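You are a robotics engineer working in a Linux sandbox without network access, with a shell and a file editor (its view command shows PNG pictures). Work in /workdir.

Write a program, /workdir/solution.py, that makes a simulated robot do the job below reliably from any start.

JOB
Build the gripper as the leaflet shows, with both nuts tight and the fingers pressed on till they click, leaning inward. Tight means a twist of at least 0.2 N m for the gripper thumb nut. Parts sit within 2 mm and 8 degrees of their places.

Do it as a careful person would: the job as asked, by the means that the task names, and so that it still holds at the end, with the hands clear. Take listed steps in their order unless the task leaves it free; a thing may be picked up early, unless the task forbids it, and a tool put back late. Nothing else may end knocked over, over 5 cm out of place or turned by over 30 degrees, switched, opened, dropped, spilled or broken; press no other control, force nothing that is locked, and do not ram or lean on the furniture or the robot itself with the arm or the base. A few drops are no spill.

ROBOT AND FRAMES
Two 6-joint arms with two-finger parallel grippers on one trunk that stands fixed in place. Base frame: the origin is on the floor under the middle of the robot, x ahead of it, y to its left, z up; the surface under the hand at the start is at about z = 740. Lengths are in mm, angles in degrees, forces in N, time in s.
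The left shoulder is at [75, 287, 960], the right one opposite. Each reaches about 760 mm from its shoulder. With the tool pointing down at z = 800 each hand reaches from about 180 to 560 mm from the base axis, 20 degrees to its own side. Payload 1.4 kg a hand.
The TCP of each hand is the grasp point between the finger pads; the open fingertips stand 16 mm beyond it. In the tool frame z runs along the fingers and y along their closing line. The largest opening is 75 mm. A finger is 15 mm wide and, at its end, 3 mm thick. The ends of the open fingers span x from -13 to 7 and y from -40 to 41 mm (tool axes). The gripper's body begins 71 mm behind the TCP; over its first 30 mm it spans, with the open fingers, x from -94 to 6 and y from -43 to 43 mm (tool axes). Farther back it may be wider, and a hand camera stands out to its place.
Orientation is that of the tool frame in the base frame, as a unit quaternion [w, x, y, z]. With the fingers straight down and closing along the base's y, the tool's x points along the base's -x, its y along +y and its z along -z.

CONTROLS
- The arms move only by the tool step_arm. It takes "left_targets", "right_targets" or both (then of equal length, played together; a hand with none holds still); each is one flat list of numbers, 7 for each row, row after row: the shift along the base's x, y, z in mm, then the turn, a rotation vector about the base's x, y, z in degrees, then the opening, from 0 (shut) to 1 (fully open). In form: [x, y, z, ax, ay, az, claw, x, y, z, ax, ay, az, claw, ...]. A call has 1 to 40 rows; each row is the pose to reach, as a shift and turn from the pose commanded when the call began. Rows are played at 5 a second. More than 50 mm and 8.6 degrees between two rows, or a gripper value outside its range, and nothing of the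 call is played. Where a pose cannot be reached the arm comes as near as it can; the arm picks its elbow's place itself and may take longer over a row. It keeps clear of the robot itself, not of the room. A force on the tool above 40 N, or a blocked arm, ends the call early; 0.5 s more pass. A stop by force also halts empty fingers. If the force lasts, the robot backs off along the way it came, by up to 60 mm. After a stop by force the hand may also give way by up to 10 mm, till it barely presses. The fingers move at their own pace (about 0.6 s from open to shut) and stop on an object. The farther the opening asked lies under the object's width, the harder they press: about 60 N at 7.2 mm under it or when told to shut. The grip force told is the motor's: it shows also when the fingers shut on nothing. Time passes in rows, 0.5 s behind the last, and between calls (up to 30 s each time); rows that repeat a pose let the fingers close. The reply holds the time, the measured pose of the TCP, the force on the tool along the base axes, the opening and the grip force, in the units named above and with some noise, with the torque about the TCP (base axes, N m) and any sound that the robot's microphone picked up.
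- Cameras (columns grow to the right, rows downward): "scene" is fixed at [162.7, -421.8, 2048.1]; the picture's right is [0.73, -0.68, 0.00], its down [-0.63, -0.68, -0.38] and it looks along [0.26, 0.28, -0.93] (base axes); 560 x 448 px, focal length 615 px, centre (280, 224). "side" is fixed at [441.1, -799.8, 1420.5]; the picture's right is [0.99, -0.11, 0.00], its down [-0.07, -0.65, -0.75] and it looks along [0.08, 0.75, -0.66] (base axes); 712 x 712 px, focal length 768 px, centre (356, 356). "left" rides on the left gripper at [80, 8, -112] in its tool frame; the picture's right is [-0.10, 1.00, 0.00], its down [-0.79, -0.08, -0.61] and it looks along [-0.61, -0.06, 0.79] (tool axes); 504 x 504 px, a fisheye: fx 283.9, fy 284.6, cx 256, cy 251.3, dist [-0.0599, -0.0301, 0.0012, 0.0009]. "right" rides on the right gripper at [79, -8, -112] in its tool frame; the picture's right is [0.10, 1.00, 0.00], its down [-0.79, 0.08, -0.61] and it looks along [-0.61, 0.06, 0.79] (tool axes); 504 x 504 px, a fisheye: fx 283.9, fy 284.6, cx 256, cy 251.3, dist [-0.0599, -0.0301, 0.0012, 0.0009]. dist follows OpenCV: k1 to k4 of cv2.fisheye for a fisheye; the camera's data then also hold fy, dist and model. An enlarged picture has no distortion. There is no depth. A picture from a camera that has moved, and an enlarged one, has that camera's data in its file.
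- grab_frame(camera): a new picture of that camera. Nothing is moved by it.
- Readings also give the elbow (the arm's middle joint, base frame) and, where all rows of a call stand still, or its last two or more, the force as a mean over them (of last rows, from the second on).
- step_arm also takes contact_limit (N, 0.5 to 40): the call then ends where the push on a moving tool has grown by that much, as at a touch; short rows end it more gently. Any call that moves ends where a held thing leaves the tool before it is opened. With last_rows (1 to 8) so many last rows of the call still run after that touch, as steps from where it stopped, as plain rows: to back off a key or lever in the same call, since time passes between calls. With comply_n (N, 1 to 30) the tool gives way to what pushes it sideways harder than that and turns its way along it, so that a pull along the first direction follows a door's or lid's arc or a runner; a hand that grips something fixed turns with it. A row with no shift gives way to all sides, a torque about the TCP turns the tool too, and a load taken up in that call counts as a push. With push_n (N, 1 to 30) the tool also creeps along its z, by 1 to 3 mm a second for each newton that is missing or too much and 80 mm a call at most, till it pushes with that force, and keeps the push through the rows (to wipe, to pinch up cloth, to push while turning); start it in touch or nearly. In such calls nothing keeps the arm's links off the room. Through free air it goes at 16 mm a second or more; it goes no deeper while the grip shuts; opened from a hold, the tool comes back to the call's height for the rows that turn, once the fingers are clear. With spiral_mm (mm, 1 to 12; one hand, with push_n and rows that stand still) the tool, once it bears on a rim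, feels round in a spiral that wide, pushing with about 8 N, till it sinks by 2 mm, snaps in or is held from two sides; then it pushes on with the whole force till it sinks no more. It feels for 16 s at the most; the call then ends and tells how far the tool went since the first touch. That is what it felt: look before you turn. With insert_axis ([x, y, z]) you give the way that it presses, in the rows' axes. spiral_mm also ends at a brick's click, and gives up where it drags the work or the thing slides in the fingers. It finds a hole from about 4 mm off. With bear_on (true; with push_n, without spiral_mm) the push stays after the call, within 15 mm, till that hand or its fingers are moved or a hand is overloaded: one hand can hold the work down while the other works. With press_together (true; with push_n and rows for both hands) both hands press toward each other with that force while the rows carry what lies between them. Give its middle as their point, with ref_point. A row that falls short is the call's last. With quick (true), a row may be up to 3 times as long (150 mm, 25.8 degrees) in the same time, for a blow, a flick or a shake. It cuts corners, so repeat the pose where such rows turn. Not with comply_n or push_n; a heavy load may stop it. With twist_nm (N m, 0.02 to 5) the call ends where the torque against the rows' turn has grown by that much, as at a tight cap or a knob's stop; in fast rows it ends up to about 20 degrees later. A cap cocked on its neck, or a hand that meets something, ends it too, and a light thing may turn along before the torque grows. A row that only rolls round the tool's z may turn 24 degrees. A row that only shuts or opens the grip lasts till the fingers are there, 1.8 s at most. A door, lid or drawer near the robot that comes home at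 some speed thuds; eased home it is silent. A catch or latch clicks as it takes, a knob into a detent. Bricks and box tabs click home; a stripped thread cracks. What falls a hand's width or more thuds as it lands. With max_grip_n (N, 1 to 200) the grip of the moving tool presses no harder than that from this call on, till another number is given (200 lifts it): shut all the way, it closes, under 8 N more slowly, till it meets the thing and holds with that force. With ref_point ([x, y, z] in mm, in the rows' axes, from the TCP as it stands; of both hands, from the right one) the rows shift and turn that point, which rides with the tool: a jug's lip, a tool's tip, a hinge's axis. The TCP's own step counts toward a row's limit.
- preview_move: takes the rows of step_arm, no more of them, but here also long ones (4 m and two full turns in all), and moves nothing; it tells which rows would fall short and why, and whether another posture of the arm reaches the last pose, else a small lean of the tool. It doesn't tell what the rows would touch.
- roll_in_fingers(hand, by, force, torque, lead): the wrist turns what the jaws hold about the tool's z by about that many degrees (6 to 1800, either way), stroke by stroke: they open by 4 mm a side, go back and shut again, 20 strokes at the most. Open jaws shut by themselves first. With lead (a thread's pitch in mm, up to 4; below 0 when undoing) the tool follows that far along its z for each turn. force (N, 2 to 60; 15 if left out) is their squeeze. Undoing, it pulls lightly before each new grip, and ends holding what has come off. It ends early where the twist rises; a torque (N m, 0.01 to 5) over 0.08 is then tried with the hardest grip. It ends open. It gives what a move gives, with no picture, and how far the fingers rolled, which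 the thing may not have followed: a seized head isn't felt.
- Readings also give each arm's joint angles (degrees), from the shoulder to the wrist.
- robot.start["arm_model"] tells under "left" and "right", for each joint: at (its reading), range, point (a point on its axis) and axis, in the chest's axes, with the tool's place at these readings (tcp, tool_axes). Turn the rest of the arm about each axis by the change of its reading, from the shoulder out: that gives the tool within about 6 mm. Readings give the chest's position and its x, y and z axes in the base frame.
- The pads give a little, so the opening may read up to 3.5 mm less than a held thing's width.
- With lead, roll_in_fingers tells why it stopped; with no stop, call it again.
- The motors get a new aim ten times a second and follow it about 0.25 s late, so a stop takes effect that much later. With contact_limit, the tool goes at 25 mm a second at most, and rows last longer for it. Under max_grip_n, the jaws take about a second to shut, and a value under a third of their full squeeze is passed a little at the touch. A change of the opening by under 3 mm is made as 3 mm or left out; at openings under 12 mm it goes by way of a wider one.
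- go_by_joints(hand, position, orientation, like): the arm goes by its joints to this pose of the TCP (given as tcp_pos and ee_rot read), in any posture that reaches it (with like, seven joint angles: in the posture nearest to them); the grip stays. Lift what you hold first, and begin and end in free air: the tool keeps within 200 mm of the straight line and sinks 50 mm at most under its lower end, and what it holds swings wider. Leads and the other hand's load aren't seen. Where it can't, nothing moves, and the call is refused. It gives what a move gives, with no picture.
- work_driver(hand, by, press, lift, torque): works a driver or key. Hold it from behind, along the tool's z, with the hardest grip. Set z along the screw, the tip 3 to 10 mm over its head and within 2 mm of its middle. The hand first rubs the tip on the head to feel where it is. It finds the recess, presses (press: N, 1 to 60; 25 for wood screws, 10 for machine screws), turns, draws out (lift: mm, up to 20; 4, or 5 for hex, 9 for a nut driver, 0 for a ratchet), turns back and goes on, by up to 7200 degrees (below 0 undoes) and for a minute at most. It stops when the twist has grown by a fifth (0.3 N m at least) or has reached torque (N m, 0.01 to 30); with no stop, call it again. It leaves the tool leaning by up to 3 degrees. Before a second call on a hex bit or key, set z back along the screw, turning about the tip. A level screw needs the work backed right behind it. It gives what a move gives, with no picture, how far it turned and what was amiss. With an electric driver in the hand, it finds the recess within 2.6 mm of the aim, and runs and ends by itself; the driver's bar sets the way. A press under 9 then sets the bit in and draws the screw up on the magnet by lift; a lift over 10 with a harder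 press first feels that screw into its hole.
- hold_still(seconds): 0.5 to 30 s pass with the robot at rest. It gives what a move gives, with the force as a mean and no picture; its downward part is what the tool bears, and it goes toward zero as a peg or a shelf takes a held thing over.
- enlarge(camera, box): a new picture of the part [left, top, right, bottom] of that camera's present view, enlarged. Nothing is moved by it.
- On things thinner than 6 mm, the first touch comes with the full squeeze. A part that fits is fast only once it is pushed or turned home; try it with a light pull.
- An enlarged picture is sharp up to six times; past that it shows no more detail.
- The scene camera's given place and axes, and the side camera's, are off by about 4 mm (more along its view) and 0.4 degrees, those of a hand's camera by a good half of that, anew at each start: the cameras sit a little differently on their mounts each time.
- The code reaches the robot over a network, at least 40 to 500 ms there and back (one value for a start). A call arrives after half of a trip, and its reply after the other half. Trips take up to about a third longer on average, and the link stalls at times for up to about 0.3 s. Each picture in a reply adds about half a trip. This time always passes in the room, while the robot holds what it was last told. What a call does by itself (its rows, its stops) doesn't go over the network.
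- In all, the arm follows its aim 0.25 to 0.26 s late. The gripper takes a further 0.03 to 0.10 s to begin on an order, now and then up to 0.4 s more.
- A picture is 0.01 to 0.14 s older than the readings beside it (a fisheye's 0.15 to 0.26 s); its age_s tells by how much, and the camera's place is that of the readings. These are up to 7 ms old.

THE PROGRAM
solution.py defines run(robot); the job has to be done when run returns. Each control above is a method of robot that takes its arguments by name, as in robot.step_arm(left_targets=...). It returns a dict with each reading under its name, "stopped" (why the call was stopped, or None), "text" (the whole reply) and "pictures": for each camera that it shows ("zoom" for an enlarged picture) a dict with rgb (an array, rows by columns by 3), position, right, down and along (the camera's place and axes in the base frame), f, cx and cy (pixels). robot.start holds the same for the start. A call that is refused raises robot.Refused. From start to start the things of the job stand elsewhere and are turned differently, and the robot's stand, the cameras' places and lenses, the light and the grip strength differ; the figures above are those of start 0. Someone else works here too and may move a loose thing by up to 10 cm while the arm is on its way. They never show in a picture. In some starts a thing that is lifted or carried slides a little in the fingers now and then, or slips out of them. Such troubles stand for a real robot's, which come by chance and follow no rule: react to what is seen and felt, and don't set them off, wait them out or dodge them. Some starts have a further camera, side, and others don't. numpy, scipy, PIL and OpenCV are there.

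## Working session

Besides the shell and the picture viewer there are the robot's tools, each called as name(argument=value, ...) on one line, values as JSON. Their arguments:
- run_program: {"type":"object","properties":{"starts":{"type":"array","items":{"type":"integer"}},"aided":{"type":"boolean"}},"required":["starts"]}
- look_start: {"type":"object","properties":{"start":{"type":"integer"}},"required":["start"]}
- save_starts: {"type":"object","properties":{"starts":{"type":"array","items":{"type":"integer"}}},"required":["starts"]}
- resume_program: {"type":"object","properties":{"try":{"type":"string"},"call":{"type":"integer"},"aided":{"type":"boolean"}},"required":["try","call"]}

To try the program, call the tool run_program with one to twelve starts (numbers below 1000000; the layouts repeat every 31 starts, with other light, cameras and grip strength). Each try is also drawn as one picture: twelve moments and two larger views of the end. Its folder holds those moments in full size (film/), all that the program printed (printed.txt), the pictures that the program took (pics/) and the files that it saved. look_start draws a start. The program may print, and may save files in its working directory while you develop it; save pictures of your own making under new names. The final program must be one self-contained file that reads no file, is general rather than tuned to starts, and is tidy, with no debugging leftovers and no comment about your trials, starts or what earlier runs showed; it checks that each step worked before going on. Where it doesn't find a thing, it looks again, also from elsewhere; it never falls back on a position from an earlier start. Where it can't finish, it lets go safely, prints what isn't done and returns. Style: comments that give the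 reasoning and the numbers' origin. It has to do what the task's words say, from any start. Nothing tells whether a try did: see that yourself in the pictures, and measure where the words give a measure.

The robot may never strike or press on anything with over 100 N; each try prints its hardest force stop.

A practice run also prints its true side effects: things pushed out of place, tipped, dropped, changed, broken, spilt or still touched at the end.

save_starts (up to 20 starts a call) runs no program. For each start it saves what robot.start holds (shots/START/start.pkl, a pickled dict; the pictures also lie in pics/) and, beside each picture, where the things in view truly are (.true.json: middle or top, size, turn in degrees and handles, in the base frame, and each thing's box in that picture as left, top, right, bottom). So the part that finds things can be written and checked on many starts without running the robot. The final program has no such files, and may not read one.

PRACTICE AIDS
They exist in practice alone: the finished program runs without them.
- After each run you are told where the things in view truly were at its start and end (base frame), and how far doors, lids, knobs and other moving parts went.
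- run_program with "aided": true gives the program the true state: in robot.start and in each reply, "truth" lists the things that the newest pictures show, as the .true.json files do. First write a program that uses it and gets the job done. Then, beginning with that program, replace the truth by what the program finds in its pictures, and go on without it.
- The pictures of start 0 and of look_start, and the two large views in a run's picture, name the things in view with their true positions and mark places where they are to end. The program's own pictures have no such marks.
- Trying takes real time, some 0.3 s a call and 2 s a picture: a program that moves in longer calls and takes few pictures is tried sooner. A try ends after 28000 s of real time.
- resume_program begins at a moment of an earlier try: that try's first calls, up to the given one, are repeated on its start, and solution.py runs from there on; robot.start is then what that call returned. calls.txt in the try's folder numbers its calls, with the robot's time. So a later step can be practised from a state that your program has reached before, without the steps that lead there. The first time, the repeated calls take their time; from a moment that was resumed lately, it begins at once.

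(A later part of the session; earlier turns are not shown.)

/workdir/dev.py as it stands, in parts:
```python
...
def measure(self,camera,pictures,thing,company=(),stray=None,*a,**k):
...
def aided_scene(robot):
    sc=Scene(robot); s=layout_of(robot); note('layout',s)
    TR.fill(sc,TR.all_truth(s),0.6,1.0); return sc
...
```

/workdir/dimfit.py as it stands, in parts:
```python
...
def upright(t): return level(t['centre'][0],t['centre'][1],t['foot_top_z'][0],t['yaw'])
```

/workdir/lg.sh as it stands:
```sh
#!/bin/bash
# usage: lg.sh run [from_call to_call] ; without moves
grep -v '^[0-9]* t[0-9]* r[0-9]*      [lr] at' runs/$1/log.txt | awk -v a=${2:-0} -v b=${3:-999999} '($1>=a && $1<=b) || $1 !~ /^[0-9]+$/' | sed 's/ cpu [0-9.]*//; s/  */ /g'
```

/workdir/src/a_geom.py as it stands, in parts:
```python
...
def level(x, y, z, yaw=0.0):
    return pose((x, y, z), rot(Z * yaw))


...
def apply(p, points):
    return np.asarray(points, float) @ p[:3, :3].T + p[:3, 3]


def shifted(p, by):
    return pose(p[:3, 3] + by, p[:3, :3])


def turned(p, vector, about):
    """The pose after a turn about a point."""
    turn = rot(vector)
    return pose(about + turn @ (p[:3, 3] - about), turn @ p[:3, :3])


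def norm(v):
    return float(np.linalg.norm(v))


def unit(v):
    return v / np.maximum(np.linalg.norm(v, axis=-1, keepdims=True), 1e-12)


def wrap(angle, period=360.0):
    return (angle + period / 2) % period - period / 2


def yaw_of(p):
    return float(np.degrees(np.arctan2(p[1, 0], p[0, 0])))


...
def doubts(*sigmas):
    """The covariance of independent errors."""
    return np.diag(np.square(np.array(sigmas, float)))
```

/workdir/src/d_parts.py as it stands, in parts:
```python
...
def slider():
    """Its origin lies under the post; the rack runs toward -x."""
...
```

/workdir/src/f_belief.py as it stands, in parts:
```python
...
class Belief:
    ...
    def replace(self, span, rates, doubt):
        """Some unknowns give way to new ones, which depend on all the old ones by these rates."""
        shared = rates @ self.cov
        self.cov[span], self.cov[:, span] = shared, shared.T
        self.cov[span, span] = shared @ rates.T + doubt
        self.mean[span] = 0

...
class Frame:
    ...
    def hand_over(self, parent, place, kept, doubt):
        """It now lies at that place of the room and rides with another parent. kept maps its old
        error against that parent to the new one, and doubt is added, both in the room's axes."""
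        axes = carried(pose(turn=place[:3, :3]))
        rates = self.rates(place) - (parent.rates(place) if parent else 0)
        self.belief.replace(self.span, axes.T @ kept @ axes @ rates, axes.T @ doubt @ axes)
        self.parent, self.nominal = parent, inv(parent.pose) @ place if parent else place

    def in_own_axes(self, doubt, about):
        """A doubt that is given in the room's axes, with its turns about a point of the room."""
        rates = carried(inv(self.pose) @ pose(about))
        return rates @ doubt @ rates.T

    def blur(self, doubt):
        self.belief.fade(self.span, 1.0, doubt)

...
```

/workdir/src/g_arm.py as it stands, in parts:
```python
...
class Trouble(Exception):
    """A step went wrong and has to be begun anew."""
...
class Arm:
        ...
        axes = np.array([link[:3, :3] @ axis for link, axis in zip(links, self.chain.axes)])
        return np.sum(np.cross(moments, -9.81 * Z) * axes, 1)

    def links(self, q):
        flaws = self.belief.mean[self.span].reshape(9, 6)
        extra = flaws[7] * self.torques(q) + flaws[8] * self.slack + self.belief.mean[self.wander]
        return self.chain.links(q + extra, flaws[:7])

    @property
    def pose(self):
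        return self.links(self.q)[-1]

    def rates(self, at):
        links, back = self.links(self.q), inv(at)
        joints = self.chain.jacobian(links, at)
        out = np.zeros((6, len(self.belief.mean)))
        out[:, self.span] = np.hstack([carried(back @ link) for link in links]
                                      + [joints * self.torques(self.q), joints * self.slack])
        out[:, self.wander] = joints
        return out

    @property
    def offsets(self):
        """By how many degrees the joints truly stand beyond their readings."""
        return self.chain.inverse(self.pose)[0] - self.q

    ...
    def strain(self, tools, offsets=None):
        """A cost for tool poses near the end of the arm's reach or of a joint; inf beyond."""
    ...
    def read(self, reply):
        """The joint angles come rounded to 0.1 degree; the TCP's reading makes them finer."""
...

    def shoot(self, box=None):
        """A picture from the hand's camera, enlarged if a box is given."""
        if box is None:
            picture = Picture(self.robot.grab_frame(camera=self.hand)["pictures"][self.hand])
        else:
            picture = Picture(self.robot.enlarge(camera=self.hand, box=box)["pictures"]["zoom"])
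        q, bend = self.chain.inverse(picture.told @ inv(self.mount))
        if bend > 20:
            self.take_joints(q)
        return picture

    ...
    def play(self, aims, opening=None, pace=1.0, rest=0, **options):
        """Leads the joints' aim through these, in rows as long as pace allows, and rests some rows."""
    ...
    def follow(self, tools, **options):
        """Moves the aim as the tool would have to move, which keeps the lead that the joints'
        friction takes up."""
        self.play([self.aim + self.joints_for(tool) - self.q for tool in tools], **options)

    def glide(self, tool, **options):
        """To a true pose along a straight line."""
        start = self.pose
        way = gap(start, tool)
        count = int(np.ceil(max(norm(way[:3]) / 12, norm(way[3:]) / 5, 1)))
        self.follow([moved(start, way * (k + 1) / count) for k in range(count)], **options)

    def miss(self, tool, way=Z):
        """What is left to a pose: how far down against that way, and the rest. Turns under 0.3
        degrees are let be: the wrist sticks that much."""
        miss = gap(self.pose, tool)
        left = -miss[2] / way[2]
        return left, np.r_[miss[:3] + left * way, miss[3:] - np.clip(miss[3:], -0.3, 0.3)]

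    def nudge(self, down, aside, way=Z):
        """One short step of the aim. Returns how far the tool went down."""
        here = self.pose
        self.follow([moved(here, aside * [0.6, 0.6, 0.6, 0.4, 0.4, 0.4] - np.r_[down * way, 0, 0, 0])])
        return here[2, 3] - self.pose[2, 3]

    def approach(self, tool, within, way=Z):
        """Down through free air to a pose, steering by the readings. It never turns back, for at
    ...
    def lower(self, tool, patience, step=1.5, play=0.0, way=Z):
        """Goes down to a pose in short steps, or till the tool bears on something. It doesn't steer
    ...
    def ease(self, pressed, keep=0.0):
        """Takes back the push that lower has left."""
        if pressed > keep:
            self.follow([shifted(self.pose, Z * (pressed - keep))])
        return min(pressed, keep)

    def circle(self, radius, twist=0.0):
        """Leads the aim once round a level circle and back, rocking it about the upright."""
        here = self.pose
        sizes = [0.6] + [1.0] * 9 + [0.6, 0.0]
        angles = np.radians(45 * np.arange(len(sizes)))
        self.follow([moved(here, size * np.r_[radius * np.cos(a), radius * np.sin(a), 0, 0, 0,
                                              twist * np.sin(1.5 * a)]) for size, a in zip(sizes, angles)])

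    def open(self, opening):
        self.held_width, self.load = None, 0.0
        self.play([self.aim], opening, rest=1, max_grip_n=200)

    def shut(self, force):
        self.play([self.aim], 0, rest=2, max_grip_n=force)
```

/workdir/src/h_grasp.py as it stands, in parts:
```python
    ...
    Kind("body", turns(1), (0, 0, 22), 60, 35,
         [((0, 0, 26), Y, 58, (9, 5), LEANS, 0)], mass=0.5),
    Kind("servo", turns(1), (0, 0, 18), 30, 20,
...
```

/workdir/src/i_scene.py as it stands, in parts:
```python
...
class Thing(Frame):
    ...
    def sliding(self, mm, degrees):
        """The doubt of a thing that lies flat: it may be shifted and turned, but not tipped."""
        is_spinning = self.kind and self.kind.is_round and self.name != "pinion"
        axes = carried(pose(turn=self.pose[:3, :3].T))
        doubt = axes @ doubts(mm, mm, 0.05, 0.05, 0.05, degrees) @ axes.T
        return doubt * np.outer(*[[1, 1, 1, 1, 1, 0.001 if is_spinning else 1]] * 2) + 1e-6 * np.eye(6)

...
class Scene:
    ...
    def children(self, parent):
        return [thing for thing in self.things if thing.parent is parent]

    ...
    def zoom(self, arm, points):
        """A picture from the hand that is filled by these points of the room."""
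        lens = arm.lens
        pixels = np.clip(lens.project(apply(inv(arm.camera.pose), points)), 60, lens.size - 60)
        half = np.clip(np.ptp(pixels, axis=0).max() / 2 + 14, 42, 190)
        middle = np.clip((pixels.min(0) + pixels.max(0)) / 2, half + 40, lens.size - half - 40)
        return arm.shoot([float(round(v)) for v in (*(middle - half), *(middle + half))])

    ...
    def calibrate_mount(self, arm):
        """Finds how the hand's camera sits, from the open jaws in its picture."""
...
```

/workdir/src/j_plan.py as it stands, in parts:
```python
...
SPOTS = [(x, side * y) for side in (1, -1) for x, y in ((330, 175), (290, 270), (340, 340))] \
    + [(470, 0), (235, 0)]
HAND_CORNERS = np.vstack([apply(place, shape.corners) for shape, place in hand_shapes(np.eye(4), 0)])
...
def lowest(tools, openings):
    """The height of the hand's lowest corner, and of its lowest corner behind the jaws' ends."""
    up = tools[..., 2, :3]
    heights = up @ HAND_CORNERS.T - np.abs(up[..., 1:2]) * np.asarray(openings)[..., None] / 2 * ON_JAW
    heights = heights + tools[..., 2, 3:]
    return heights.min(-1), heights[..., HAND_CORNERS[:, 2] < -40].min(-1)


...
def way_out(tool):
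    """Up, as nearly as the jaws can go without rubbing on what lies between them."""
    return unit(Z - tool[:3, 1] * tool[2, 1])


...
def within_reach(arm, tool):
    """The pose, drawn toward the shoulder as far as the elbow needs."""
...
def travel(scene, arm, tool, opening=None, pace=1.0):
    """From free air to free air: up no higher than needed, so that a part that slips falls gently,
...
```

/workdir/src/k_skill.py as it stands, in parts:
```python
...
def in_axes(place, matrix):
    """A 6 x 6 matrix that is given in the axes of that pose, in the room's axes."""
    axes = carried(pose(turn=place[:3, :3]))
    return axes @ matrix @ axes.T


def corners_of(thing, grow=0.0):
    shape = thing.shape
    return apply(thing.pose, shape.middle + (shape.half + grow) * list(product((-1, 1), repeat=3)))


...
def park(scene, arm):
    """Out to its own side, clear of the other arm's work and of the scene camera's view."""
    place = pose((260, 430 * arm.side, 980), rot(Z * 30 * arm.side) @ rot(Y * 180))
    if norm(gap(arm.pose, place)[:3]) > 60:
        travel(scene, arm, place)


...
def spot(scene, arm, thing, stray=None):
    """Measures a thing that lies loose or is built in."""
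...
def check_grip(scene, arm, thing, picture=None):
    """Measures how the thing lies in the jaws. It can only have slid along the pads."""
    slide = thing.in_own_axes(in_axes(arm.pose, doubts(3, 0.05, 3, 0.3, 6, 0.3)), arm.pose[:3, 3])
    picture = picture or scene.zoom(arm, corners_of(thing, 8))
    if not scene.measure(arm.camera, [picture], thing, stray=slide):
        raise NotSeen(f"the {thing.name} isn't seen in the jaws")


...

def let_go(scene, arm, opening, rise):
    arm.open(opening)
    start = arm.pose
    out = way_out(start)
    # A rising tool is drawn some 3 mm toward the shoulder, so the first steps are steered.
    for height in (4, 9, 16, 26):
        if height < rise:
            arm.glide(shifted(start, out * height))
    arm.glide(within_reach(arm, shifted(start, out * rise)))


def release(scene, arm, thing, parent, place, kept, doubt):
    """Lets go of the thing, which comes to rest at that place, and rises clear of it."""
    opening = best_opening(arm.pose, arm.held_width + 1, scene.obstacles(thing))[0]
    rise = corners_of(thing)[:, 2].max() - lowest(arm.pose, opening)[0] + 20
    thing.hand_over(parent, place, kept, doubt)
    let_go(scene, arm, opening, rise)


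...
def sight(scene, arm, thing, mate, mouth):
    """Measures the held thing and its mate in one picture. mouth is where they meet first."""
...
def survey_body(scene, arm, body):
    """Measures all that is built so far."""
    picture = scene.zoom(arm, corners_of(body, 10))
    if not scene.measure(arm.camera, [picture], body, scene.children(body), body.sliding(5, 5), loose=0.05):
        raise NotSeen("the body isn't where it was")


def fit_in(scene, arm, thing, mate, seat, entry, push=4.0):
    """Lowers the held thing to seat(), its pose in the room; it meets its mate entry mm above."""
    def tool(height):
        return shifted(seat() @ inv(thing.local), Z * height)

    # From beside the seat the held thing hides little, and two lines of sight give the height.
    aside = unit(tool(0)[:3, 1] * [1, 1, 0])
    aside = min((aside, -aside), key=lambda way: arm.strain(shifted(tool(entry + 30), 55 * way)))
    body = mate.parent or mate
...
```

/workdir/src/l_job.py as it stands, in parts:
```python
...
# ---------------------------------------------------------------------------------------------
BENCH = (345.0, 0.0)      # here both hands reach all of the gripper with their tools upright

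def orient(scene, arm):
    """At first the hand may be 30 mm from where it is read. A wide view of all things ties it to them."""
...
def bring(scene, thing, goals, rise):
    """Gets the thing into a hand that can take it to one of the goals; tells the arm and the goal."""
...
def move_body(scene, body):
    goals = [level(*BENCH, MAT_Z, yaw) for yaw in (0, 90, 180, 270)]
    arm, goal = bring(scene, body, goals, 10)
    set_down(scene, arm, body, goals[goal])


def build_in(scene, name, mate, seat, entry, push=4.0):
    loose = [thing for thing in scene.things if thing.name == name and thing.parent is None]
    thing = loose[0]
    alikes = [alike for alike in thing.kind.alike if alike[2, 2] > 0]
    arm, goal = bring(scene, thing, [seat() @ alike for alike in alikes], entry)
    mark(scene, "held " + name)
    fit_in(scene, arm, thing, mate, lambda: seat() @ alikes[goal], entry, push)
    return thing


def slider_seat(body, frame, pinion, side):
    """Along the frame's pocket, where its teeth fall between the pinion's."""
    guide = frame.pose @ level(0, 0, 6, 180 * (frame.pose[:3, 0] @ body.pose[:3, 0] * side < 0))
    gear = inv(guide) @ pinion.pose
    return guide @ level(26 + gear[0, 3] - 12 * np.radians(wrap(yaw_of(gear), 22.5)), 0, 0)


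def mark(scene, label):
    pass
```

```bash
cd /workdir; python - <<'P'
s=open('src/k_skill.py').read()
i=s.index('def fit_in(')
s=s[:i]+'''def line_up(scene, arm, thing, mate, seat, entry):
    """Brings the held thing just over its mate. seat() is its pose in the room when it is built in;
    it meets the mate entry mm above that."""
    def tool(height):
        return shifted(seat() @ inv(thing.local), Z * height)

    # From beside the seat the held thing hides little, and two lines of sight give the height.
    aside = unit(tool(0)[:3, 1] * [1, 1, 0])
    aside = min((aside, -aside), key=lambda way: arm.strain(shifted(tool(entry + 30), 55 * way)))
    body = mate.parent or mate
    top = max(corners_of(t)[:, 2].max() for t in (body, *scene.children(body)))
    over = max(top - seat()[2, 3], entry) + 18
    travel(scene, arm, within_reach(arm, shifted(tool(over), 55 * aside)), pace=0.8)
    survey_body(scene, arm, body)
    check_grip(scene, arm, thing)
    arm.glide(tool(over))
    for height, within in ((entry + 14, 1.5), (entry + 4, 0.6)):
        arm.approach(tool(height), within)
        sight(scene, arm, thing, mate, seat()[:3, 3] + Z * entry)
    arm.approach(tool(entry + 2), 0.35)


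def height_after_touch(scene, arm, thing, mate, seat):
    """Looks how far the held thing is over its seat. A touch may have shifted it and the body."""
    body = mate.parent or mate
    thing.blur(thing.in_own_axes(in_axes(arm.pose, doubts(0.4, 0.05, 0.8, 0.3, 1.5, 0.3)), arm.pose[:3, 3]))
    body.blur(body.sliding(0.3, 0.3))
    sight(scene, arm, thing, mate, thing.pose[:3, 3])
    note("touched", thing.name, gap(seat(), thing.pose))
    return thing.pose[2, 3] - seat()[2, 3]


def slip_in(scene, arm, thing, mate, seat, entry, enough=1.2):
    """Lowers the lined-up thing with a light push till it is less than enough mm over its seat.
    Where it catches, the hand feels round in wider and wider circles. The push stays."""
    def tool(height):
        return shifted(seat() @ inv(thing.local), Z * height)

    for radius in (1.5, 2.5, 3.5, 4.5, 5.5, 0):
        pressed = arm.lower(tool(entry - 3.5), 6)
        if not pressed:
            # From here on the mate guides it.
            inside = shifted(arm.pose, Z * (seat()[2, 3] - thing.pose[2, 3]))
            pressed = (arm.lower(shifted(inside, Z * (enough + 1)), 10, 3.5, 0.5)
                       or arm.lower(shifted(inside, Z * (enough - 6)), 5, play=0.5))
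        if height_after_touch(scene, arm, thing, mate, seat) < enough:
            return True
        if radius:
            arm.circle(radius, 2.0)
            arm.ease(pressed, keep=2)
    return False


def fit_in(scene, arm, thing, mate, seat, entry, enough=1.2):
    """Tells the lead of the joints' aim at which the hand bears on nothing."""
    for _ in range(3):
        line_up(scene, arm, thing, mate, seat, entry)
        free = arm.aim - arm.q
        if slip_in(scene, arm, thing, mate, seat, entry, enough):
            return free
        arm.relax(free)
        rise(arm, entry + 20 + seat()[2, 3] - thing.pose[2, 3])
    raise Trouble(f"the {thing.name} doesn't go in")


def leave_built(scene, arm, thing, body, seat):
    release(scene, arm, thing, body, seat(), np.zeros((6, 6)), doubts(0.3, 0.3, 0.2, 0.3, 0.3, 0.5))
    survey_body(scene, arm, body)
    spot(scene, arm, thing, doubts(0.5, 0.5, 4, 2, 2, 2))
    note("BUILT", thing.name, gap(seat(), thing.pose))


def press_home(scene, arm, thing, seat, most):
    """Pushes harder and harder, up to most N, keeping the tool upright. Tells if it clicked."""
    start = arm.pose
    for _ in range(30):
        arm.nudge(4, arm.miss(start)[1])
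        note("press", arm.force[2], gap(seat(), thing.pose), arm.width)
        if "click" in arm.reply["text"]:
            note("TEXT", arm.reply["text"][-300:], list(arm.reply))
            return True
        if arm.force[2] > most:
            break
    return False


def note(*words):
    pass
'''
s=s.replace('''def let_go(scene, arm, opening, rise):
    arm.open(opening)
    start = arm.pose
    out = way_out(start)
    # A rising tool is drawn some 3 mm toward the shoulder, so the first steps are steered.
    for height in (4, 9, 16, 26):
        if height < rise:
            arm.glide(shifted(start, out * height))
    arm.glide(within_reach(arm, shifted(start, out * rise)))
''','''def rise(arm, by):
    start = arm.pose
    out = way_out(start)
    # A rising tool is drawn some 3 mm toward the shoulder, so the first steps are steered.
    for height in (4, 9, 16, 26):
        if height < by:
            arm.glide(shifted(start, out * height))
    arm.glide(within_reach(arm, shifted(start, out * by)))


def let_go(scene, arm, opening, height):
    arm.open(opening)
    rise(arm, height)
''')
s=s.replace('''    rise = corners_of(thing)[:, 2].max() - lowest(arm.pose, opening)[0] + 20
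    thing.hand_over(parent, place, kept, doubt)
    let_go(scene, arm, opening, rise)''','''    beside = corners_of(thing)[:, 2].max() - lowest(arm.pose, opening)[0]
    thing.hand_over(parent, place, kept, doubt)
    let_go(scene, arm, opening, beside + 20)''')
open('src/k_skill.py','w').write(s)

s=open('src/g_arm.py').read()
s=s.replace('''    def circle(self''','''    def relax(self, lead):
        """Gives the joints' aim this lead over their readings."""
        self.play([self.q + lead])

    def circle(self''')
s=s.replace('''    def shoot(self''','''    @property
    def force(self):
        return np.array(self.reply[self.hand + "_wrist_force"])

    @property
    def twist(self):
        """The torque on the tool about the upright."""
        return self.reply[self.hand + "_wrist_torque"][2]

    def shoot(self''')
open('src/g_arm.py','w').write(s)

s=open('src/l_job.py').read()
s=s.replace('BENCH = (345.0, 0.0)','BENCH = (300.0, 0.0)')
i=s.index('def build_in('); j=s.index('def slider_seat')
s=s[:i]+'''def take(scene, name, seat, entry):
    """Gets a loose part of that name into a hand. Tells the arm, the part and the alike of its seat."""
    thing = [thing for thing in scene.things if thing.name == name and thing.parent is None][0]
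    alikes = [alike for alike in thing.kind.alike if alike[2, 2] > 0]
    arm, goal = bring(scene, thing, [seat() @ alike for alike in alikes], entry)
    mark(scene, "held " + name)
    return arm, thing, alikes[goal]


def build_in(scene, name, mate, place, entry, force=0.0):
    arm, thing, alike = take(scene, name, place, entry)

    def seat():
        return place() @ alike

    free = fit_in(scene, arm, thing, mate, seat, entry, entry - 4 if force else 1.2)
    if force:
        press_home(scene, arm, thing, seat, force)
        height_after_touch(scene, arm, thing, mate, seat)
    arm.relax(free)
    leave_built(scene, arm, thing, mate.parent or mate, seat)
    return thing


THREAD, PITCH = 7.4, 1.0      # a nut rests this far over its seat till its thread takes


def nut_grip(seat, yaw, height):
    """The upright tool with its jaws' ends that far over a nut's seat."""
    return level(*seat[:3, 3], yaw) @ pose((PAD_X, 0, height + JAW_END), rot(Y * 180))


def stroke_range(arm, seat):
    """The yaws at the two ends of the longest clockwise stroke that the arm can make there."""
    yaws = np.arange(0, -720, -5.0)
    fine = arm.strain(np.array([nut_grip(seat, yaw, 15) for yaw in yaws])) < 2
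    runs = np.split(np.arange(len(yaws)), np.flatnonzero(np.diff(fine)) + 1)
    longest = max(runs, key=lambda run: len(run) * fine[run[0]])
    return yaws[longest[0]], yaws[longest[-1]]


def turn_nut(arm, seat, by, step=6.5, **options):
    """Clockwise about the stud. Tells if the turn was stopped."""
    start, count = arm.pose, int(np.ceil(abs(by) / step))
    try:
        arm.follow([shifted(turned(start, -Z * angle, seat[:3, 3]), -Z * PITCH * angle / 360)
                    for angle in np.linspace(0, by, count + 1)[1:]], **options)
    except Stopped:
        return True
    return False


def screw_on(scene, body, side):
    def seat():
        return body.pose @ level(side * STUD_X, 0, 74.6)

    arm, nut, _ = take(scene, "nut", seat, 14)
    first, last = stroke_range(arm, seat())
    alike = min(nut.kind.alike, key=lambda alike: norm(gap(seat() @ alike @ inv(nut.local),
                                                           nut_grip(seat(), first - 8, 0))[3:]))
    free = fit_in(scene, arm, nut, body, lambda: shifted(seat() @ alike, Z * THREAD), 13.7 - THREAD)
    turn_nut(arm, seat(), first - last - 16)
    arm.relax(free)
    nut.hand_over(body, shifted(seat(), Z * (THREAD - 0.5)), np.zeros((6, 6)), doubts(0.2, 0.2, 1, 0.3, 0.3, 0.01))
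    arm.open(40)
    for k in range(30):
        mark(scene, "stroke")
        height = nut.pose[2, 3] - seat()[2, 3]
        arm.glide(shifted(arm.pose, Z * 12))
        now = last + wrap(yaw_of(arm.pose) - 180 - last - 130) + 130
        arm.follow([nut_grip(seat(), yaw, height + 16) for yaw in np.linspace(now, first, int((first - now) / 6.5) + 2)[1:]])
        nut.blur(doubts(0.05, 0.05, 0.5, 0.1, 0.1, 0.01))
        body.blur(body.sliding(1, 1))
        picture = scene.zoom(arm, corners_of(nut, 25))
        scene.measure(arm.camera, [picture], body, [t for t in scene.children(body) if t is not nut], body.sliding(3, 3), loose=0.1)
        scene.measure(arm.camera, [picture], nut)
        height = nut.pose[2, 3] - seat()[2, 3]
        note("NUT", gap(seat(), nut.pose)[:3], "body", body.pose[:2, 3], yaw_of(body.pose))
        arm.approach(nut_grip(seat(), first, height + 4.5), 1.0)
        free = arm.aim - arm.q
        arm.shut(40)
        y0 = yaw_of(arm.pose)
        stopped = turn_nut(arm, seat(), first - last, twist_nm=0.25)
        note("stroke", stopped, wrap(y0 - yaw_of(arm.pose) - 130) + 130, arm.twist, arm.force, gap(seat(), arm.pose)[:3])
        if stopped and height < 1.5:
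            mark(scene, "tight")
            for _ in range(8):
                y0 = yaw_of(arm.pose)
                turn_nut(arm, seat(), 3)
                note("more", wrap(y0 - yaw_of(arm.pose)), arm.twist, arm.force, arm.aim - arm.q)
            arm.relax(free)
            let_go(scene, arm, 40, 35)
            survey_body(scene, arm, body)
            note("NUT END", "body", body.pose[:2, 3], yaw_of(body.pose))
            return nut
        arm.open(40)
    raise Trouble("the nut doesn't get tight")


def assemble(scene):
    body = [thing for thing in scene.things if thing.name == "body"][0]
    move_body(scene, body)
    servo = build_in(scene, "servo", body, lambda: body.pose @ level(-10, 0, 16), 24)
    for side in (1, -1):
        build_in(scene, "spacer", body, lambda: body.pose @ level(side * STUD_X, 0, 40), 48.3)
    frame = build_in(scene, "frame", body, lambda: body.pose @ level(0, 0, 52), 36.3)
    pinion = build_in(scene, "pinion", servo, lambda: pose(apply(servo.pose, (10, 0, 42)), frame.pose[:3, :3]), 10.5)
    sliders = [build_in(scene, "slider", frame, lambda: slider_seat(body, frame, pinion, side), 10.5) for side in (1, -1)]
    build_in(scene, "cover", body, lambda: body.pose @ level(0, 0, 68.6), 20.2)
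    mark(scene, "covered")
    for side in (1, -1):
        screw_on(scene, body, side)
    mark(scene, "nuts")
    fingers = [build_in(scene, "finger", slider, lambda: slider.pose @ level(0, 0, 18), 12.8, 30) for slider in sliders]
    for finger in fingers:
        build_in(scene, "tip", finger, lambda: finger.pose @ level(-8, 0, 36), 21, 20)


'''+s[j:]
open('src/l_job.py','w').write(s)
s=open('src/j_plan.py').read()
s=s.replace('+ [(470, 0), (235, 0)]','+ [(450, 0)]')
open('src/j_plan.py','w').write(s)
s=open('src/h_grasp.py').read()
s=s.replace('mass=0.5','mass=0.85')
open('src/h_grasp.py','w').write(s)
P
cat runs/013_start0/solution.py; cat > solution.py <<'P'
import sys; sys.path.insert(0,'/workdir')
from dev import *
@guarded
def run(robot):
    sc=aided_scene(robot)
    for arm in sc.arms: sc.calibrate_mount(arm)
    for arm in sc.arms: orient(sc,arm)
    assemble(sc)
    for arm in sc.arms: park(sc,arm)
P
python -c "import solution"
```

```text
import sys; sys.path.insert(0,'/workdir')
from dev import *
@guarded
def run(robot):
    sc=restore(robot,'011_start0',450)
    body,servo,frame=(named(sc,n)[0] for n in('body','servo','frame'))
    pinion=build_in(sc,'pinion',servo,lambda:pose(apply(servo.pose,[10,0,42]),frame.pose[:3,:3]),10.5); true_gap(pinion)
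    mark(sc,'pinion')
    for side in (1,-1):
        t=build_in(sc,'slider',frame,lambda:slider_seat(body,frame,pinion,side),10.5); true_gap(t)
        mark(sc,'slider')
    t=build_in(sc,'cover',body,lambda:body.pose@level(0,0,68.6),20.2); true_gap(t)
    mark(sc,'cover')
```

run_program(starts=[0,5,11], aided=true)

```text
start 0: the program ran to its end; ended at 400 s after 365 calls; force stops 0; side effects: gr servo is still touched; picture: runs/020_start0/film.png
truly, at the start (base frame, mm): gripper body middle [520.0, -96.0, 784.0], turned -83.0 degrees; servo motor middle [548.0, 89.0, 770.0], turned -91.0 degrees; guide frame middle [622.0, 153.0, 752.0], turned -91.0 degrees; brass pinion middle [530.0, 170.0, 749.0], turned 75.0 degrees; slotted cover middle [622.0, -345.0, 755.0], turned -90.0 degrees; brass spacer middle [551.0, 234.0, 750.0], turned -91.0 degrees; toothed slider middle [484.0, 177.0, 759.0], turned -91.0 degrees; rubber fingertip middle [474.0, -381.0, 757.0], turned -96.0 degrees; brass spacer middle [483.0, 236.0, 750.0], turned -91.0 degrees; toothed slider middle [482.0, 89.0, 759.0], turned -91.0 degrees; rubber fingertip middle [542.0, -350.0, 757.0], turned 145.0 degrees; gripper thumb nut middle [519.0, -390.0, 751.0], turned 5.0 degrees; gripper finger middle [545.0, -277.0, 772.0], turned -90.0 degrees; gripper thumb nut middle [531.0, -434.0, 751.0], turned 12.0 degrees; gripper finger middle [480.0, -266.0, 754.0], turned 22.0 degrees; gripper drive tray middle [555.0, 154.0, 746.0], turned -91.0 degrees
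truly, at the end (base frame, mm): gripper body middle [303.0, -9.0, 784.0], turned 0.0 degrees; servo motor middle [293.0, -9.0, 825.0], turned -1.0 degrees; guide frame middle [622.0, 153.0, 752.0], turned -91.0 degrees; brass pinion middle [530.0, 170.0, 749.0], turned 75.0 degrees; slotted cover middle [622.0, -345.0, 755.0], turned -90.0 degrees; brass spacer middle [551.0, 234.0, 750.0], turned -91.0 degrees; toothed slider middle [484.0, 177.0, 759.0], turned -91.0 degrees; rubber fingertip middle [474.0, -381.0, 757.0], turned -96.0 degrees; brass spacer middle [483.0, 236.0, 750.0], turned -91.0 degrees; toothed slider middle [482.0, 89.0, 759.0], turned -91.0 degrees; rubber fingertip middle [542.0, -350.0, 757.0], turned 145.0 degrees; gripper thumb nut middle [519.0, -390.0, 751.0], turned 5.0 degrees; gripper finger middle [545.0, -277.0, 772.0], turned -90.0 degrees; gripper thumb nut middle [531.0, -434.0, 751.0], turned 12.0 degrees; gripper finger middle [480.0, -266.0, 754.0], turned 22.0 degrees; gripper drive tray middle [555.0, 154.0, 746.0], turned -91.0 degrees
call last):
  File "/workdir/dev.py", line 102, in run
    try: f(Proxy(robot))
         ~^^^^^^^^^^^^^^
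  File "solution.py", line 8, in run
    assemble(sc)
    ~~~~~~~~^^^^
  File "/workdir/src/l_job.py", line 141, in assemble
    servo = build_in(scene, "servo", body, lambda: body.pose @ level(-10, 0, 16), 24)
  File "/workdir/src/l_job.py", line 54, in build_in
    free = fit_in(scene, arm, thing, mate, seat, entry, entry - 4 if force else 1.2)
  File "/workdir/src/k_skill.py", line 228, in fit_in
    raise Trouble(f"the {thing.name} doesn't go in")
g_arm.Trouble: the servo doesn't go in

calls 365 real 322 cpu 10

start 5: the program ran to its end; ended at 103 s after 93 calls; force stops 1, the hardest at 40 N; side effects: gr servo is still touched; picture: runs/020_start5/film.png
truly, at the start (base frame, mm): gripper body middle [552.0, 4.0, 784.0], turned -121.0 degrees; servo motor middle [545.0, 180.0, 770.0], turned -90.0 degrees; guide frame middle [618.0, 245.0, 752.0], turned -90.0 degrees; brass pinion middle [545.0, 243.0, 749.0], turned -90.0 degrees; slotted cover middle [629.0, -239.0, 755.0], turned -89.0 degrees; brass spacer middle [545.0, 325.0, 750.0], turned -90.0 degrees; toothed slider middle [479.0, 266.0, 759.0], turned -90.0 degrees; rubber fingertip middle [555.0, -212.0, 757.0], turned 167.0 degrees; brass spacer middle [477.0, 325.0, 750.0], turned -90.0 degrees; toothed slider middle [479.0, 178.0, 759.0], turned -90.0 degrees; rubber fingertip middle [489.0, -208.0, 757.0], turned 160.0 degrees; gripper thumb nut middle [553.0, -314.0, 751.0], turned -89.0 degrees; gripper finger middle [548.0, -145.0, 754.0], turned -110.0 degrees; gripper thumb nut middle [504.0, -331.0, 751.0], turned -127.0 degrees; gripper finger middle [483.0, -172.0, 772.0], turned -89.0 degrees; gripper finger tray middle [557.0, -239.0, 746.0], turned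 -89.0 degrees
truly, at the end (base frame, mm): gripper body middle [307.0, -6.0, 784.0], turned -177.0 degrees; servo motor middle [504.0, 189.0, 910.0], turned -144.0 degrees; guide frame middle [618.0, 245.0, 752.0], turned -90.0 degrees; brass pinion middle [545.0, 243.0, 749.0], turned -90.0 degrees; slotted cover middle [629.0, -239.0, 755.0], turned -89.0 degrees; brass spacer middle [545.0, 325.0, 750.0], turned -90.0 degrees; toothed slider middle [479.0, 266.0, 759.0], turned -90.0 degrees; rubber fingertip middle [555.0, -212.0, 757.0], turned 167.0 degrees; brass spacer middle [477.0, 325.0, 750.0], turned -90.0 degrees; toothed slider middle [479.0, 178.0, 759.0], turned -90.0 degrees; rubber fingertip middle [489.0, -208.0, 757.0], turned 160.0 degrees; gripper thumb nut middle [553.0, -314.0, 751.0], turned -89.0 degrees; gripper finger middle [548.0, -145.0, 754.0], turned -110.0 degrees; gripper thumb nut middle [504.0, -331.0, 751.0], turned -127.0 degrees; gripper finger middle [483.0, -172.0, 772.0], turned -89.0 degrees; gripper drive tray middle [550.0, 245.0, 746.0], turned -90.0 degrees
ool) - self.q for tool in tools], **options)
    ~~~~~~~~~^^^^^^^^^^^^^^^^^^^^^^^^^^^^^^^^^^^^^^^^^^^^^^^^^^^^^^^^^^^^^^^^^^^^^^^^^^
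  File "/workdir/dev.py", line 56, in play
    try: return _play(self,*a,**k)
                ~~~~~^^^^^^^^^^^^^
  File "/workdir/src/g_arm.py", line 167, in play
    raise Stopped(f"the {self.hand} arm was stopped: {self.reply['stopped']}")
g_arm.Stopped: the left arm was stopped: stopped in row 2 (left hand): the force on the tool passed its limit at 40 N (the readings are from after the stop) (hand on the other arm); the commanded pose is now the measured one

calls 93 real 78 cpu 4

start 11: the program ran to its end; ended at 1710 s after 1239 calls; force stops 1, the hardest at 45 N; side effects: none; picture: runs/020_start11/film.png
truly, at the start (base frame, mm): gripper body middle [453.0, -5.0, 784.0], turned -26.0 degrees; servo motor middle [545.0, 180.0, 770.0], turned -90.0 degrees; guide frame middle [618.0, 245.0, 752.0], turned -90.0 degrees; brass pinion middle [545.0, 278.0, 749.0], turned 6.0 degrees; slotted cover middle [622.0, -245.0, 755.0], turned -90.0 degrees; brass spacer middle [545.0, 325.0, 750.0], turned -90.0 degrees; toothed slider middle [479.0, 266.0, 759.0], turned -90.0 degrees; rubber fingertip middle [564.0, -263.0, 757.0], turned -51.0 degrees; brass spacer middle [477.0, 325.0, 750.0], turned -90.0 degrees; toothed slider middle [479.0, 178.0, 759.0], turned -90.0 degrees; rubber fingertip middle [590.0, -147.0, 757.0], turned 99.0 degrees; gripper thumb nut middle [545.0, -320.0, 751.0], turned -90.0 degrees; gripper finger middle [540.0, -207.0, 754.0], turned -21.0 degrees; gripper thumb nut middle [498.0, -286.0, 751.0], turned -65.0 degrees; gripper finger middle [477.0, -177.0, 772.0], turned -90.0 degrees; gripper finger tray middle [550.0, -245.0, 746.0], turned -90.0 degrees
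truly, at the end (base frame, mm): gripper body middle [301.0, -6.0, 784.0], turned 179.0 degrees; servo motor middle [310.0, -6.0, 782.0], turned 179.0 degrees; guide frame middle [301.0, -7.0, 801.0], turned 179.0 degrees; brass pinion middle [300.0, -6.0, 803.0], turned -157.0 degrees; slotted cover middle [301.0, -7.0, 812.0], turned -1.0 degrees; brass spacer middle [235.0, -6.0, 786.0], turned -59.0 degrees; toothed slider middle [296.0, -14.0, 814.0], turned 179.0 degrees; rubber fingertip middle [563.0, -263.0, 757.0], turned -50.0 degrees; brass spacer middle [367.0, -8.0, 786.0], turned -105.0 degrees; toothed slider middle [304.0, 0.0, 814.0], turned -1.0 degrees; rubber fingertip middle [590.0, -147.0, 757.0], turned 99.0 degrees; gripper thumb nut middle [235.0, -5.0, 822.0], turned 140.0 degrees; gripper finger middle [332.0, 178.0, 768.0], turned 90.0 degrees; gripper thumb nut middle [367.0, -7.0, 822.0], turned 126.0 degrees; gripper finger middle [477.0, -177.0, 772.0], turned -90.0 degrees; gripper drive tray middle [550.0, 245.0, 746.0], turned -90.0 degrees
.aim + self.joints_for(tool) - self.q for tool in tools], **options)
    ~~~~~~~~~^^^^^^^^^^^^^^^^^^^^^^^^^^^^^^^^^^^^^^^^^^^^^^^^^^^^^^^^^^^^^^^^^^^^^^^^^^
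  File "/workdir/dev.py", line 56, in play
    try: return _play(self,*a,**k)
                ~~~~~^^^^^^^^^^^^^
  File "/workdir/src/g_arm.py", line 167, in play
    raise Stopped(f"the {self.hand} arm was stopped: {self.reply['stopped']}")
g_arm.Stopped: the left arm was stopped: stopped in row 7 (left hand): the force on the tool passed its limit at 45 N (the readings are from after the stop); the commanded pose is now the measured one

calls 1239 real 1764 cpu 45
```

```bash
cd /workdir; ./lg.sh 020_start11 | grep -e PLAN -e touched -e BUILT -e NUT -e stroke\  -e more -e STOP -e SOUND -e press | sed 's/\(\.[0-9]\)[0-9]\( \|\]\)/\1\2/g' | cut -c1-150 | awk '!/CHECK/' 
```

```text
12 t28 r19 PLAN body right cost 0.8 width 58.0 goal 2 tilt 0.0 0.00
62 t91 r61 PLAN servo left cost 1.5 width 20.0 goal 0 tilt 0.0 0.02
126 t166 r115 touched servo [0.0 0.2 0.5 0.5 0.5 -0.0]
135 t174 r121 BUILT servo [-0.3 0.1 0.1 0.7 0.3 0.0]
135 t174 r121 PLAN spacer left cost 1.7 width 16.0 goal 8 tilt 0.0 0.04
205 t252 r184 touched spacer [0.2 -0.1 0.6 0.0 0.2 0.1]
214 t260 r191 BUILT spacer [-0.0 -0.1 0.0 -0.0 0.1 -0.0]
214 t260 r191 PLAN spacer left cost 1.7 width 16.0 goal 5 tilt 0.0 0.03
286 t340 r252 touched spacer [0.2 -0.2 0.4 1.2 0.0 -0.2]
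295 t348 r258 BUILT spacer [-0.3 -0.6 0.2 -2.2 2.8 0.1]
295 t348 r259 PLAN frame left cost 6.7 width 6.6 goal 0 tilt 4.0 3.95
347 t412 r314 touched frame [0.4 -0.0 0.3 -0.8 -0.4 0.8]
356 t420 r321 BUILT frame [0.0 0.0 0.1 -0.1 0.1 0.0]
356 t420 r321 PLAN pinion left cost 1.0 width 26.5 goal 3 tilt 0.0 0.29
408 t482 r370 touched pinion [1.0 -1.6 9.0 -1.0 -0.4 -0.1]
416 t492 r380 touched pinion [1.5 -0.6 9.2 -0.2 -0.7 -0.4]
428 t506 r397 touched pinion [-0.1 0.5 -0.4 -0.0 -0.1 -0.4]
437 t514 r404 BUILT pinion [-0.0 0.6 -0.1 -0.1 -0.0 -0.2]
437 t514 r405 PLAN slider left cost 0.0 width 12.0 goal 0 tilt 0.0 0.04
490 t577 r462 touched slider [0.1 -0.5 -0.5 -0.1 -0.1 -0.2]
499 t586 r472 BUILT slider [0.0 -0.3 -0.0 -0.1 -0.0 -0.1]
499 t586 r472 PLAN slider left cost 0.0 width 12.0 goal 0 tilt 0.0 0.20
550 t643 r526 touched slider [-0.6 0.2 8.7 0.6 0.3 -0.2]
568 t662 r560 touched slider [-0.9 -0.1 0.1 -0.0 4.5 -0.4]
577 t671 r568 BUILT slider [-0.0 -0.1 -0.0 0.1 -0.0 0.2]
577 t671 r574 PLAN cover right cost 26.2 width 21.5 goal None tilt 7.0 7.00
629 t743 r618 PLAN cover left cost 0.9 width 58.0 goal 1 tilt 0.0 0.28
690 t815 r690 touched cover [0.3 0.0 3.6 0.0 -1.8 -0.4]
702 t828 r718 touched cover [0.0 -0.1 3.3 -0.3 -1.7 -0.4]
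713 t840 r744 touched cover [0.1 -0.4 3.1 -0.5 -1.8 -0.2]
725 t854 r773 touched cover [0.1 -0.4 3.1 -0.7 -1.7 -0.2]
732 t862 r792 touched cover [-0.2 -0.5 0.8 -0.7 0.7 -0.1]
741 t870 r800 BUILT cover [0.1 -0.0 0.2 0.0 0.4 0.0]
741 t870 r800 PLAN nut right cost 0.6 width 25.3 goal 18 tilt 0.0 0.58
797 t944 r866 touched nut [0.3 0.5 0.8 -0.6 0.1 -0.0]
803 t963 r893 NUT [0.0 0.2 7.2] body [300.0 -8.4] 179.34
811 t980 r918 stroke False 228.6 0.0 [2.1 2.8 2.2] [-3.0 1.6 26.0]
815 t990 r926 NUT [0.0 0.3 6.8] body [300.3 -8.5] 179.25
822 t1007 r954 stroke False 228.8 0.1 [-1.4 -0.9 2.5] [-2.9 1.5 25.1]
826 t1018 r960 NUT [0.1 0.4 6.1] body [300.3 -8.5] 179.31
833 t1033 r983 stroke False 228.4 0.0 [1.8 2.6 1.3] [-3.4 1.6 24.2]
837 t1044 r990 NUT [0.1 0.4 5.3] body [300.3 -8.7] 179.27
845 t1060 r1018 stroke False 228.6 0.0 [2.2 1.9 3.2] [-4.0 2.8 24.3]
849 t1070 r1025 NUT [0.2 0.4 4.5] body [300.3 -9.0] 179.26
856 t1086 r1047 stroke False 228.8 0.0 [1.8 3.1 3.8] [-4.6 3.0 22.4]
860 t1096 r1054 NUT [0.2 0.5 3.7] body [300.1 -9.2] 179.43
872 t1117 r1087 stroke False 229.0 0.0 [-1.0 0.9 1.1] [-4.6 3.8 18.3]
876 t1127 r1098 NUT [0.3 0.5 3.0] body [300.1 -9.2] 179.64
884 t1144 r1133 stroke False 228.4 0.1 [1.4 3.5 3.4] [-3.5 2.6 22.0]
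888 t1154 r1143 NUT [0.3 0.5 2.3] body [300.0 -8.9] 179.62
900 t1174 r1178 stroke False 228.7 0.0 [1.9 0.7 1.8] [-2.9 1.9 18.3]
904 t1184 r1189 NUT [0.3 0.5 1.6] body [299.9 -9.0] 179.61
911 t1200 r1214 STOP stopped in row 24 (right hand): the torque grew by the amount asked; the commanded pose is now the measured one
911 t1200 r1214 stroke True 142.8 -0.0 [0.0 0.5 -1.0] [-4.1 0.9 20.8]
915 t1207 r1219 NUT [0.4 0.5 1.1] body [299.6 -8.5] 179.58
922 t1218 r1231 STOP stopped in row 6 (right hand): the torque grew by the amount asked; the commanded pose is now the measured one
922 t1218 r1231 stroke True 25.1 -0.1 [-0.1 2.6 1.3] [-0.4 0.4 21.1]
923 t1219 r1234 more 0.6 0.1 [-0.7 -0.7 0.4] [0.0 0.4 -0.6 0.2 0.0 2.3]
924 t1220 r1236 more 2.0 0.3 [0.0 -1.9 -0.2] [-0.0 0.8 -1.2 0.8 0.0 3.2]
925 t1221 r1238 more 2.8 0.3 [-0.9 -1.9 -1.0] [-0.0 0.6 -1.0 0.5 0.0 3.3]
926 t1222 r1241 more 3.5 0.3 [-1.6 -5.0 -0.1] [-0.2 0.7 -1.0 0.7 0.1 2.7]
927 t1223 r1243 more 2.7 0.3 [1.3 0.2 -0.8] [-0.1 0.6 -0.9 0.5 0.0 2.8]
928 t1224 r1246 more 3.2 0.2 [1.1 0.6 -1.1] [-0.2 0.6 -0.8 0.5 0.1 2.4]
929 t1225 r1248 more 3.0 0.2 [-0.9 -4.6 -1.5] [-0.3 0.5 -0.7 0.5 0.1 2.3]
930 t1226 r1250 more 3.1 0.2 [-1.6 -3.3 1.0] [-0.3 0.5 -0.8 0.6 0.1 1.9]
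938 t1233 r1257 NUT END body [299.7 -8.8] 179.48
938 t1233 r1257 PLAN nut right cost 0.0 width 25.3 goal 9 tilt 0.0 0.46
990 t1298 r1318 touched nut [0.5 1.1 0.0 -0.6 -0.2 0.3]
996 t1318 r1343 NUT [0.2 0.3 6.9] body [300.2 -6.3] 179.48
1008 t1338 r1369 stroke False 223.2 0.1 [6.2 4.4 3.9] [-3.1 4.7 24.1]
1012 t1348 r1375 NUT [0.3 0.4 6.6] body [300.1 -6.2] 179.61
1020 t1365 r1400 stroke False 223.8 0.0 [2.3 1.3 3.7] [-2.1 2.8 24.7]
1024 t1375 r1407 NUT [0.5 0.5 6.0] body [299.7 -6.0] 179.57
1032 t1391 r1432 stroke False 223.6 0.1 [-0.9 -0.4 2.9] [-2.1 2.8 24.9]
1036 t1401 r1439 NUT [0.6 0.5 5.3] body [300.2 -6.5] 179.37
1045 t1419 r1466 stroke False 223.8 0.0 [3.6 3.2 3.0] [-1.6 2.7 23.5]
1049 t1429 r1473 NUT [0.7 0.5 4.7] body [300.0 -6.3] 179.50
1062 t1451 r1500 stroke False 223.7 0.0 [3.3 3.9 3.0] [-1.0 2.3 23.0]
1066 t1461 r1507 NUT [0.8 0.5 4.0] body [299.7 -5.6] 179.54
1079 t1483 r1539 stroke False 223.9 0.0 [3.9 2.5 2.3] [-0.8 1.5 19.9]
1083 t1493 r1546 NUT [0.8 0.6 3.4] body [300.5 -6.3] 179.29
1096 t1515 r1579 stroke False 222.9 0.1 [3.5 2.1 2.6] [-2.0 3.1 18.1]
1100 t1525 r1589 NUT [0.9 0.6 2.9] body [299.9 -5.7] 179.61
1114 t1547 r1621 stroke False 224.1 0.0 [4.0 3.2 2.7] [-0.6 1.4 19.2]
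1118 t1558 r1628 NUT [1.0 0.6 2.0] body [299.8 -5.6] 179.45
1131 t1580 r1659 STOP stopped in row 32 (right hand): the torque grew by the amount asked; the commanded pose is now the measured one
1131 t1580 r1659 stroke True 196.2 -0.0 [-0.9 -0.8 0.1] [-0.7 0.9 20.3]
1135 t1590 r1665 NUT [1.0 0.6 1.3] body [300.9 -6.6] 179.40
1144 t1601 r1677 STOP stopped in row 4 (right hand): the torque grew by the amount asked; the commanded pose is now the measured one
1144 t1601 r1677 stroke True 17.6 -0.0 [1.3 0.3 0.2] [-0.8 0.5 22.7]
1145 t1602 r1679 more 0.5 0.2 [-1.2 -4.5 -0.3] [-0.0 0.4 -0.7 0.3 -0.0 2.4]
1146 t1603 r1681 more 2.4 0.4 [-1.6 -4.3 -1.2] [-0.1 0.7 -1.2 0.7 -0.1 2.8]
1147 t1604 r1683 more 2.3 0.3 [-2.0 -4.4 -0.6] [-0.0 0.9 -1.5 0.8 -0.0 3.4]
1148 t1605 r1685 more 3.1 0.3 [-1.8 -2.8 1.0] [0.0 0.6 -1.0 0.2 -0.0 3.2]
1149 t1606 r1688 more 3.3 0.2 [-2.0 -5.0 -0.2] [-0.0 0.5 -0.9 0.2 0.0 2.8]
1150 t1607 r1690 more 2.9 0.2 [-2.4 -4.1 -1.1] [0.0 0.5 -0.8 0.1 0.0 2.8]
1151 t1608 r1692 more 3.5 0.2 [-3.7 -4.8 -1.4] [-0.0 0.3 -0.4 -0.2 0.0 2.1]
1152 t1609 r1694 more 3.3 0.2 [-0.3 -1.9 0.5] [-0.2 0.5 -0.8 0.3 -0.0 1.7]
1160 t1617 r1701 NUT END body [300.0 -6.2] 179.36
1160 t1617 r1702 PLAN finger right cost 20.0 width 6.0 goal None tilt 40.0 50.00
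1222 t1688 r1752 PLAN finger left cost 0.0 width 20.0 goal 0 tilt 0.0 0.38
1239 t1710 r1764 STOP stopped in row 7 (left hand): the force on the tool passed its limit at 45 N (the readings are from after the stop); the command
```

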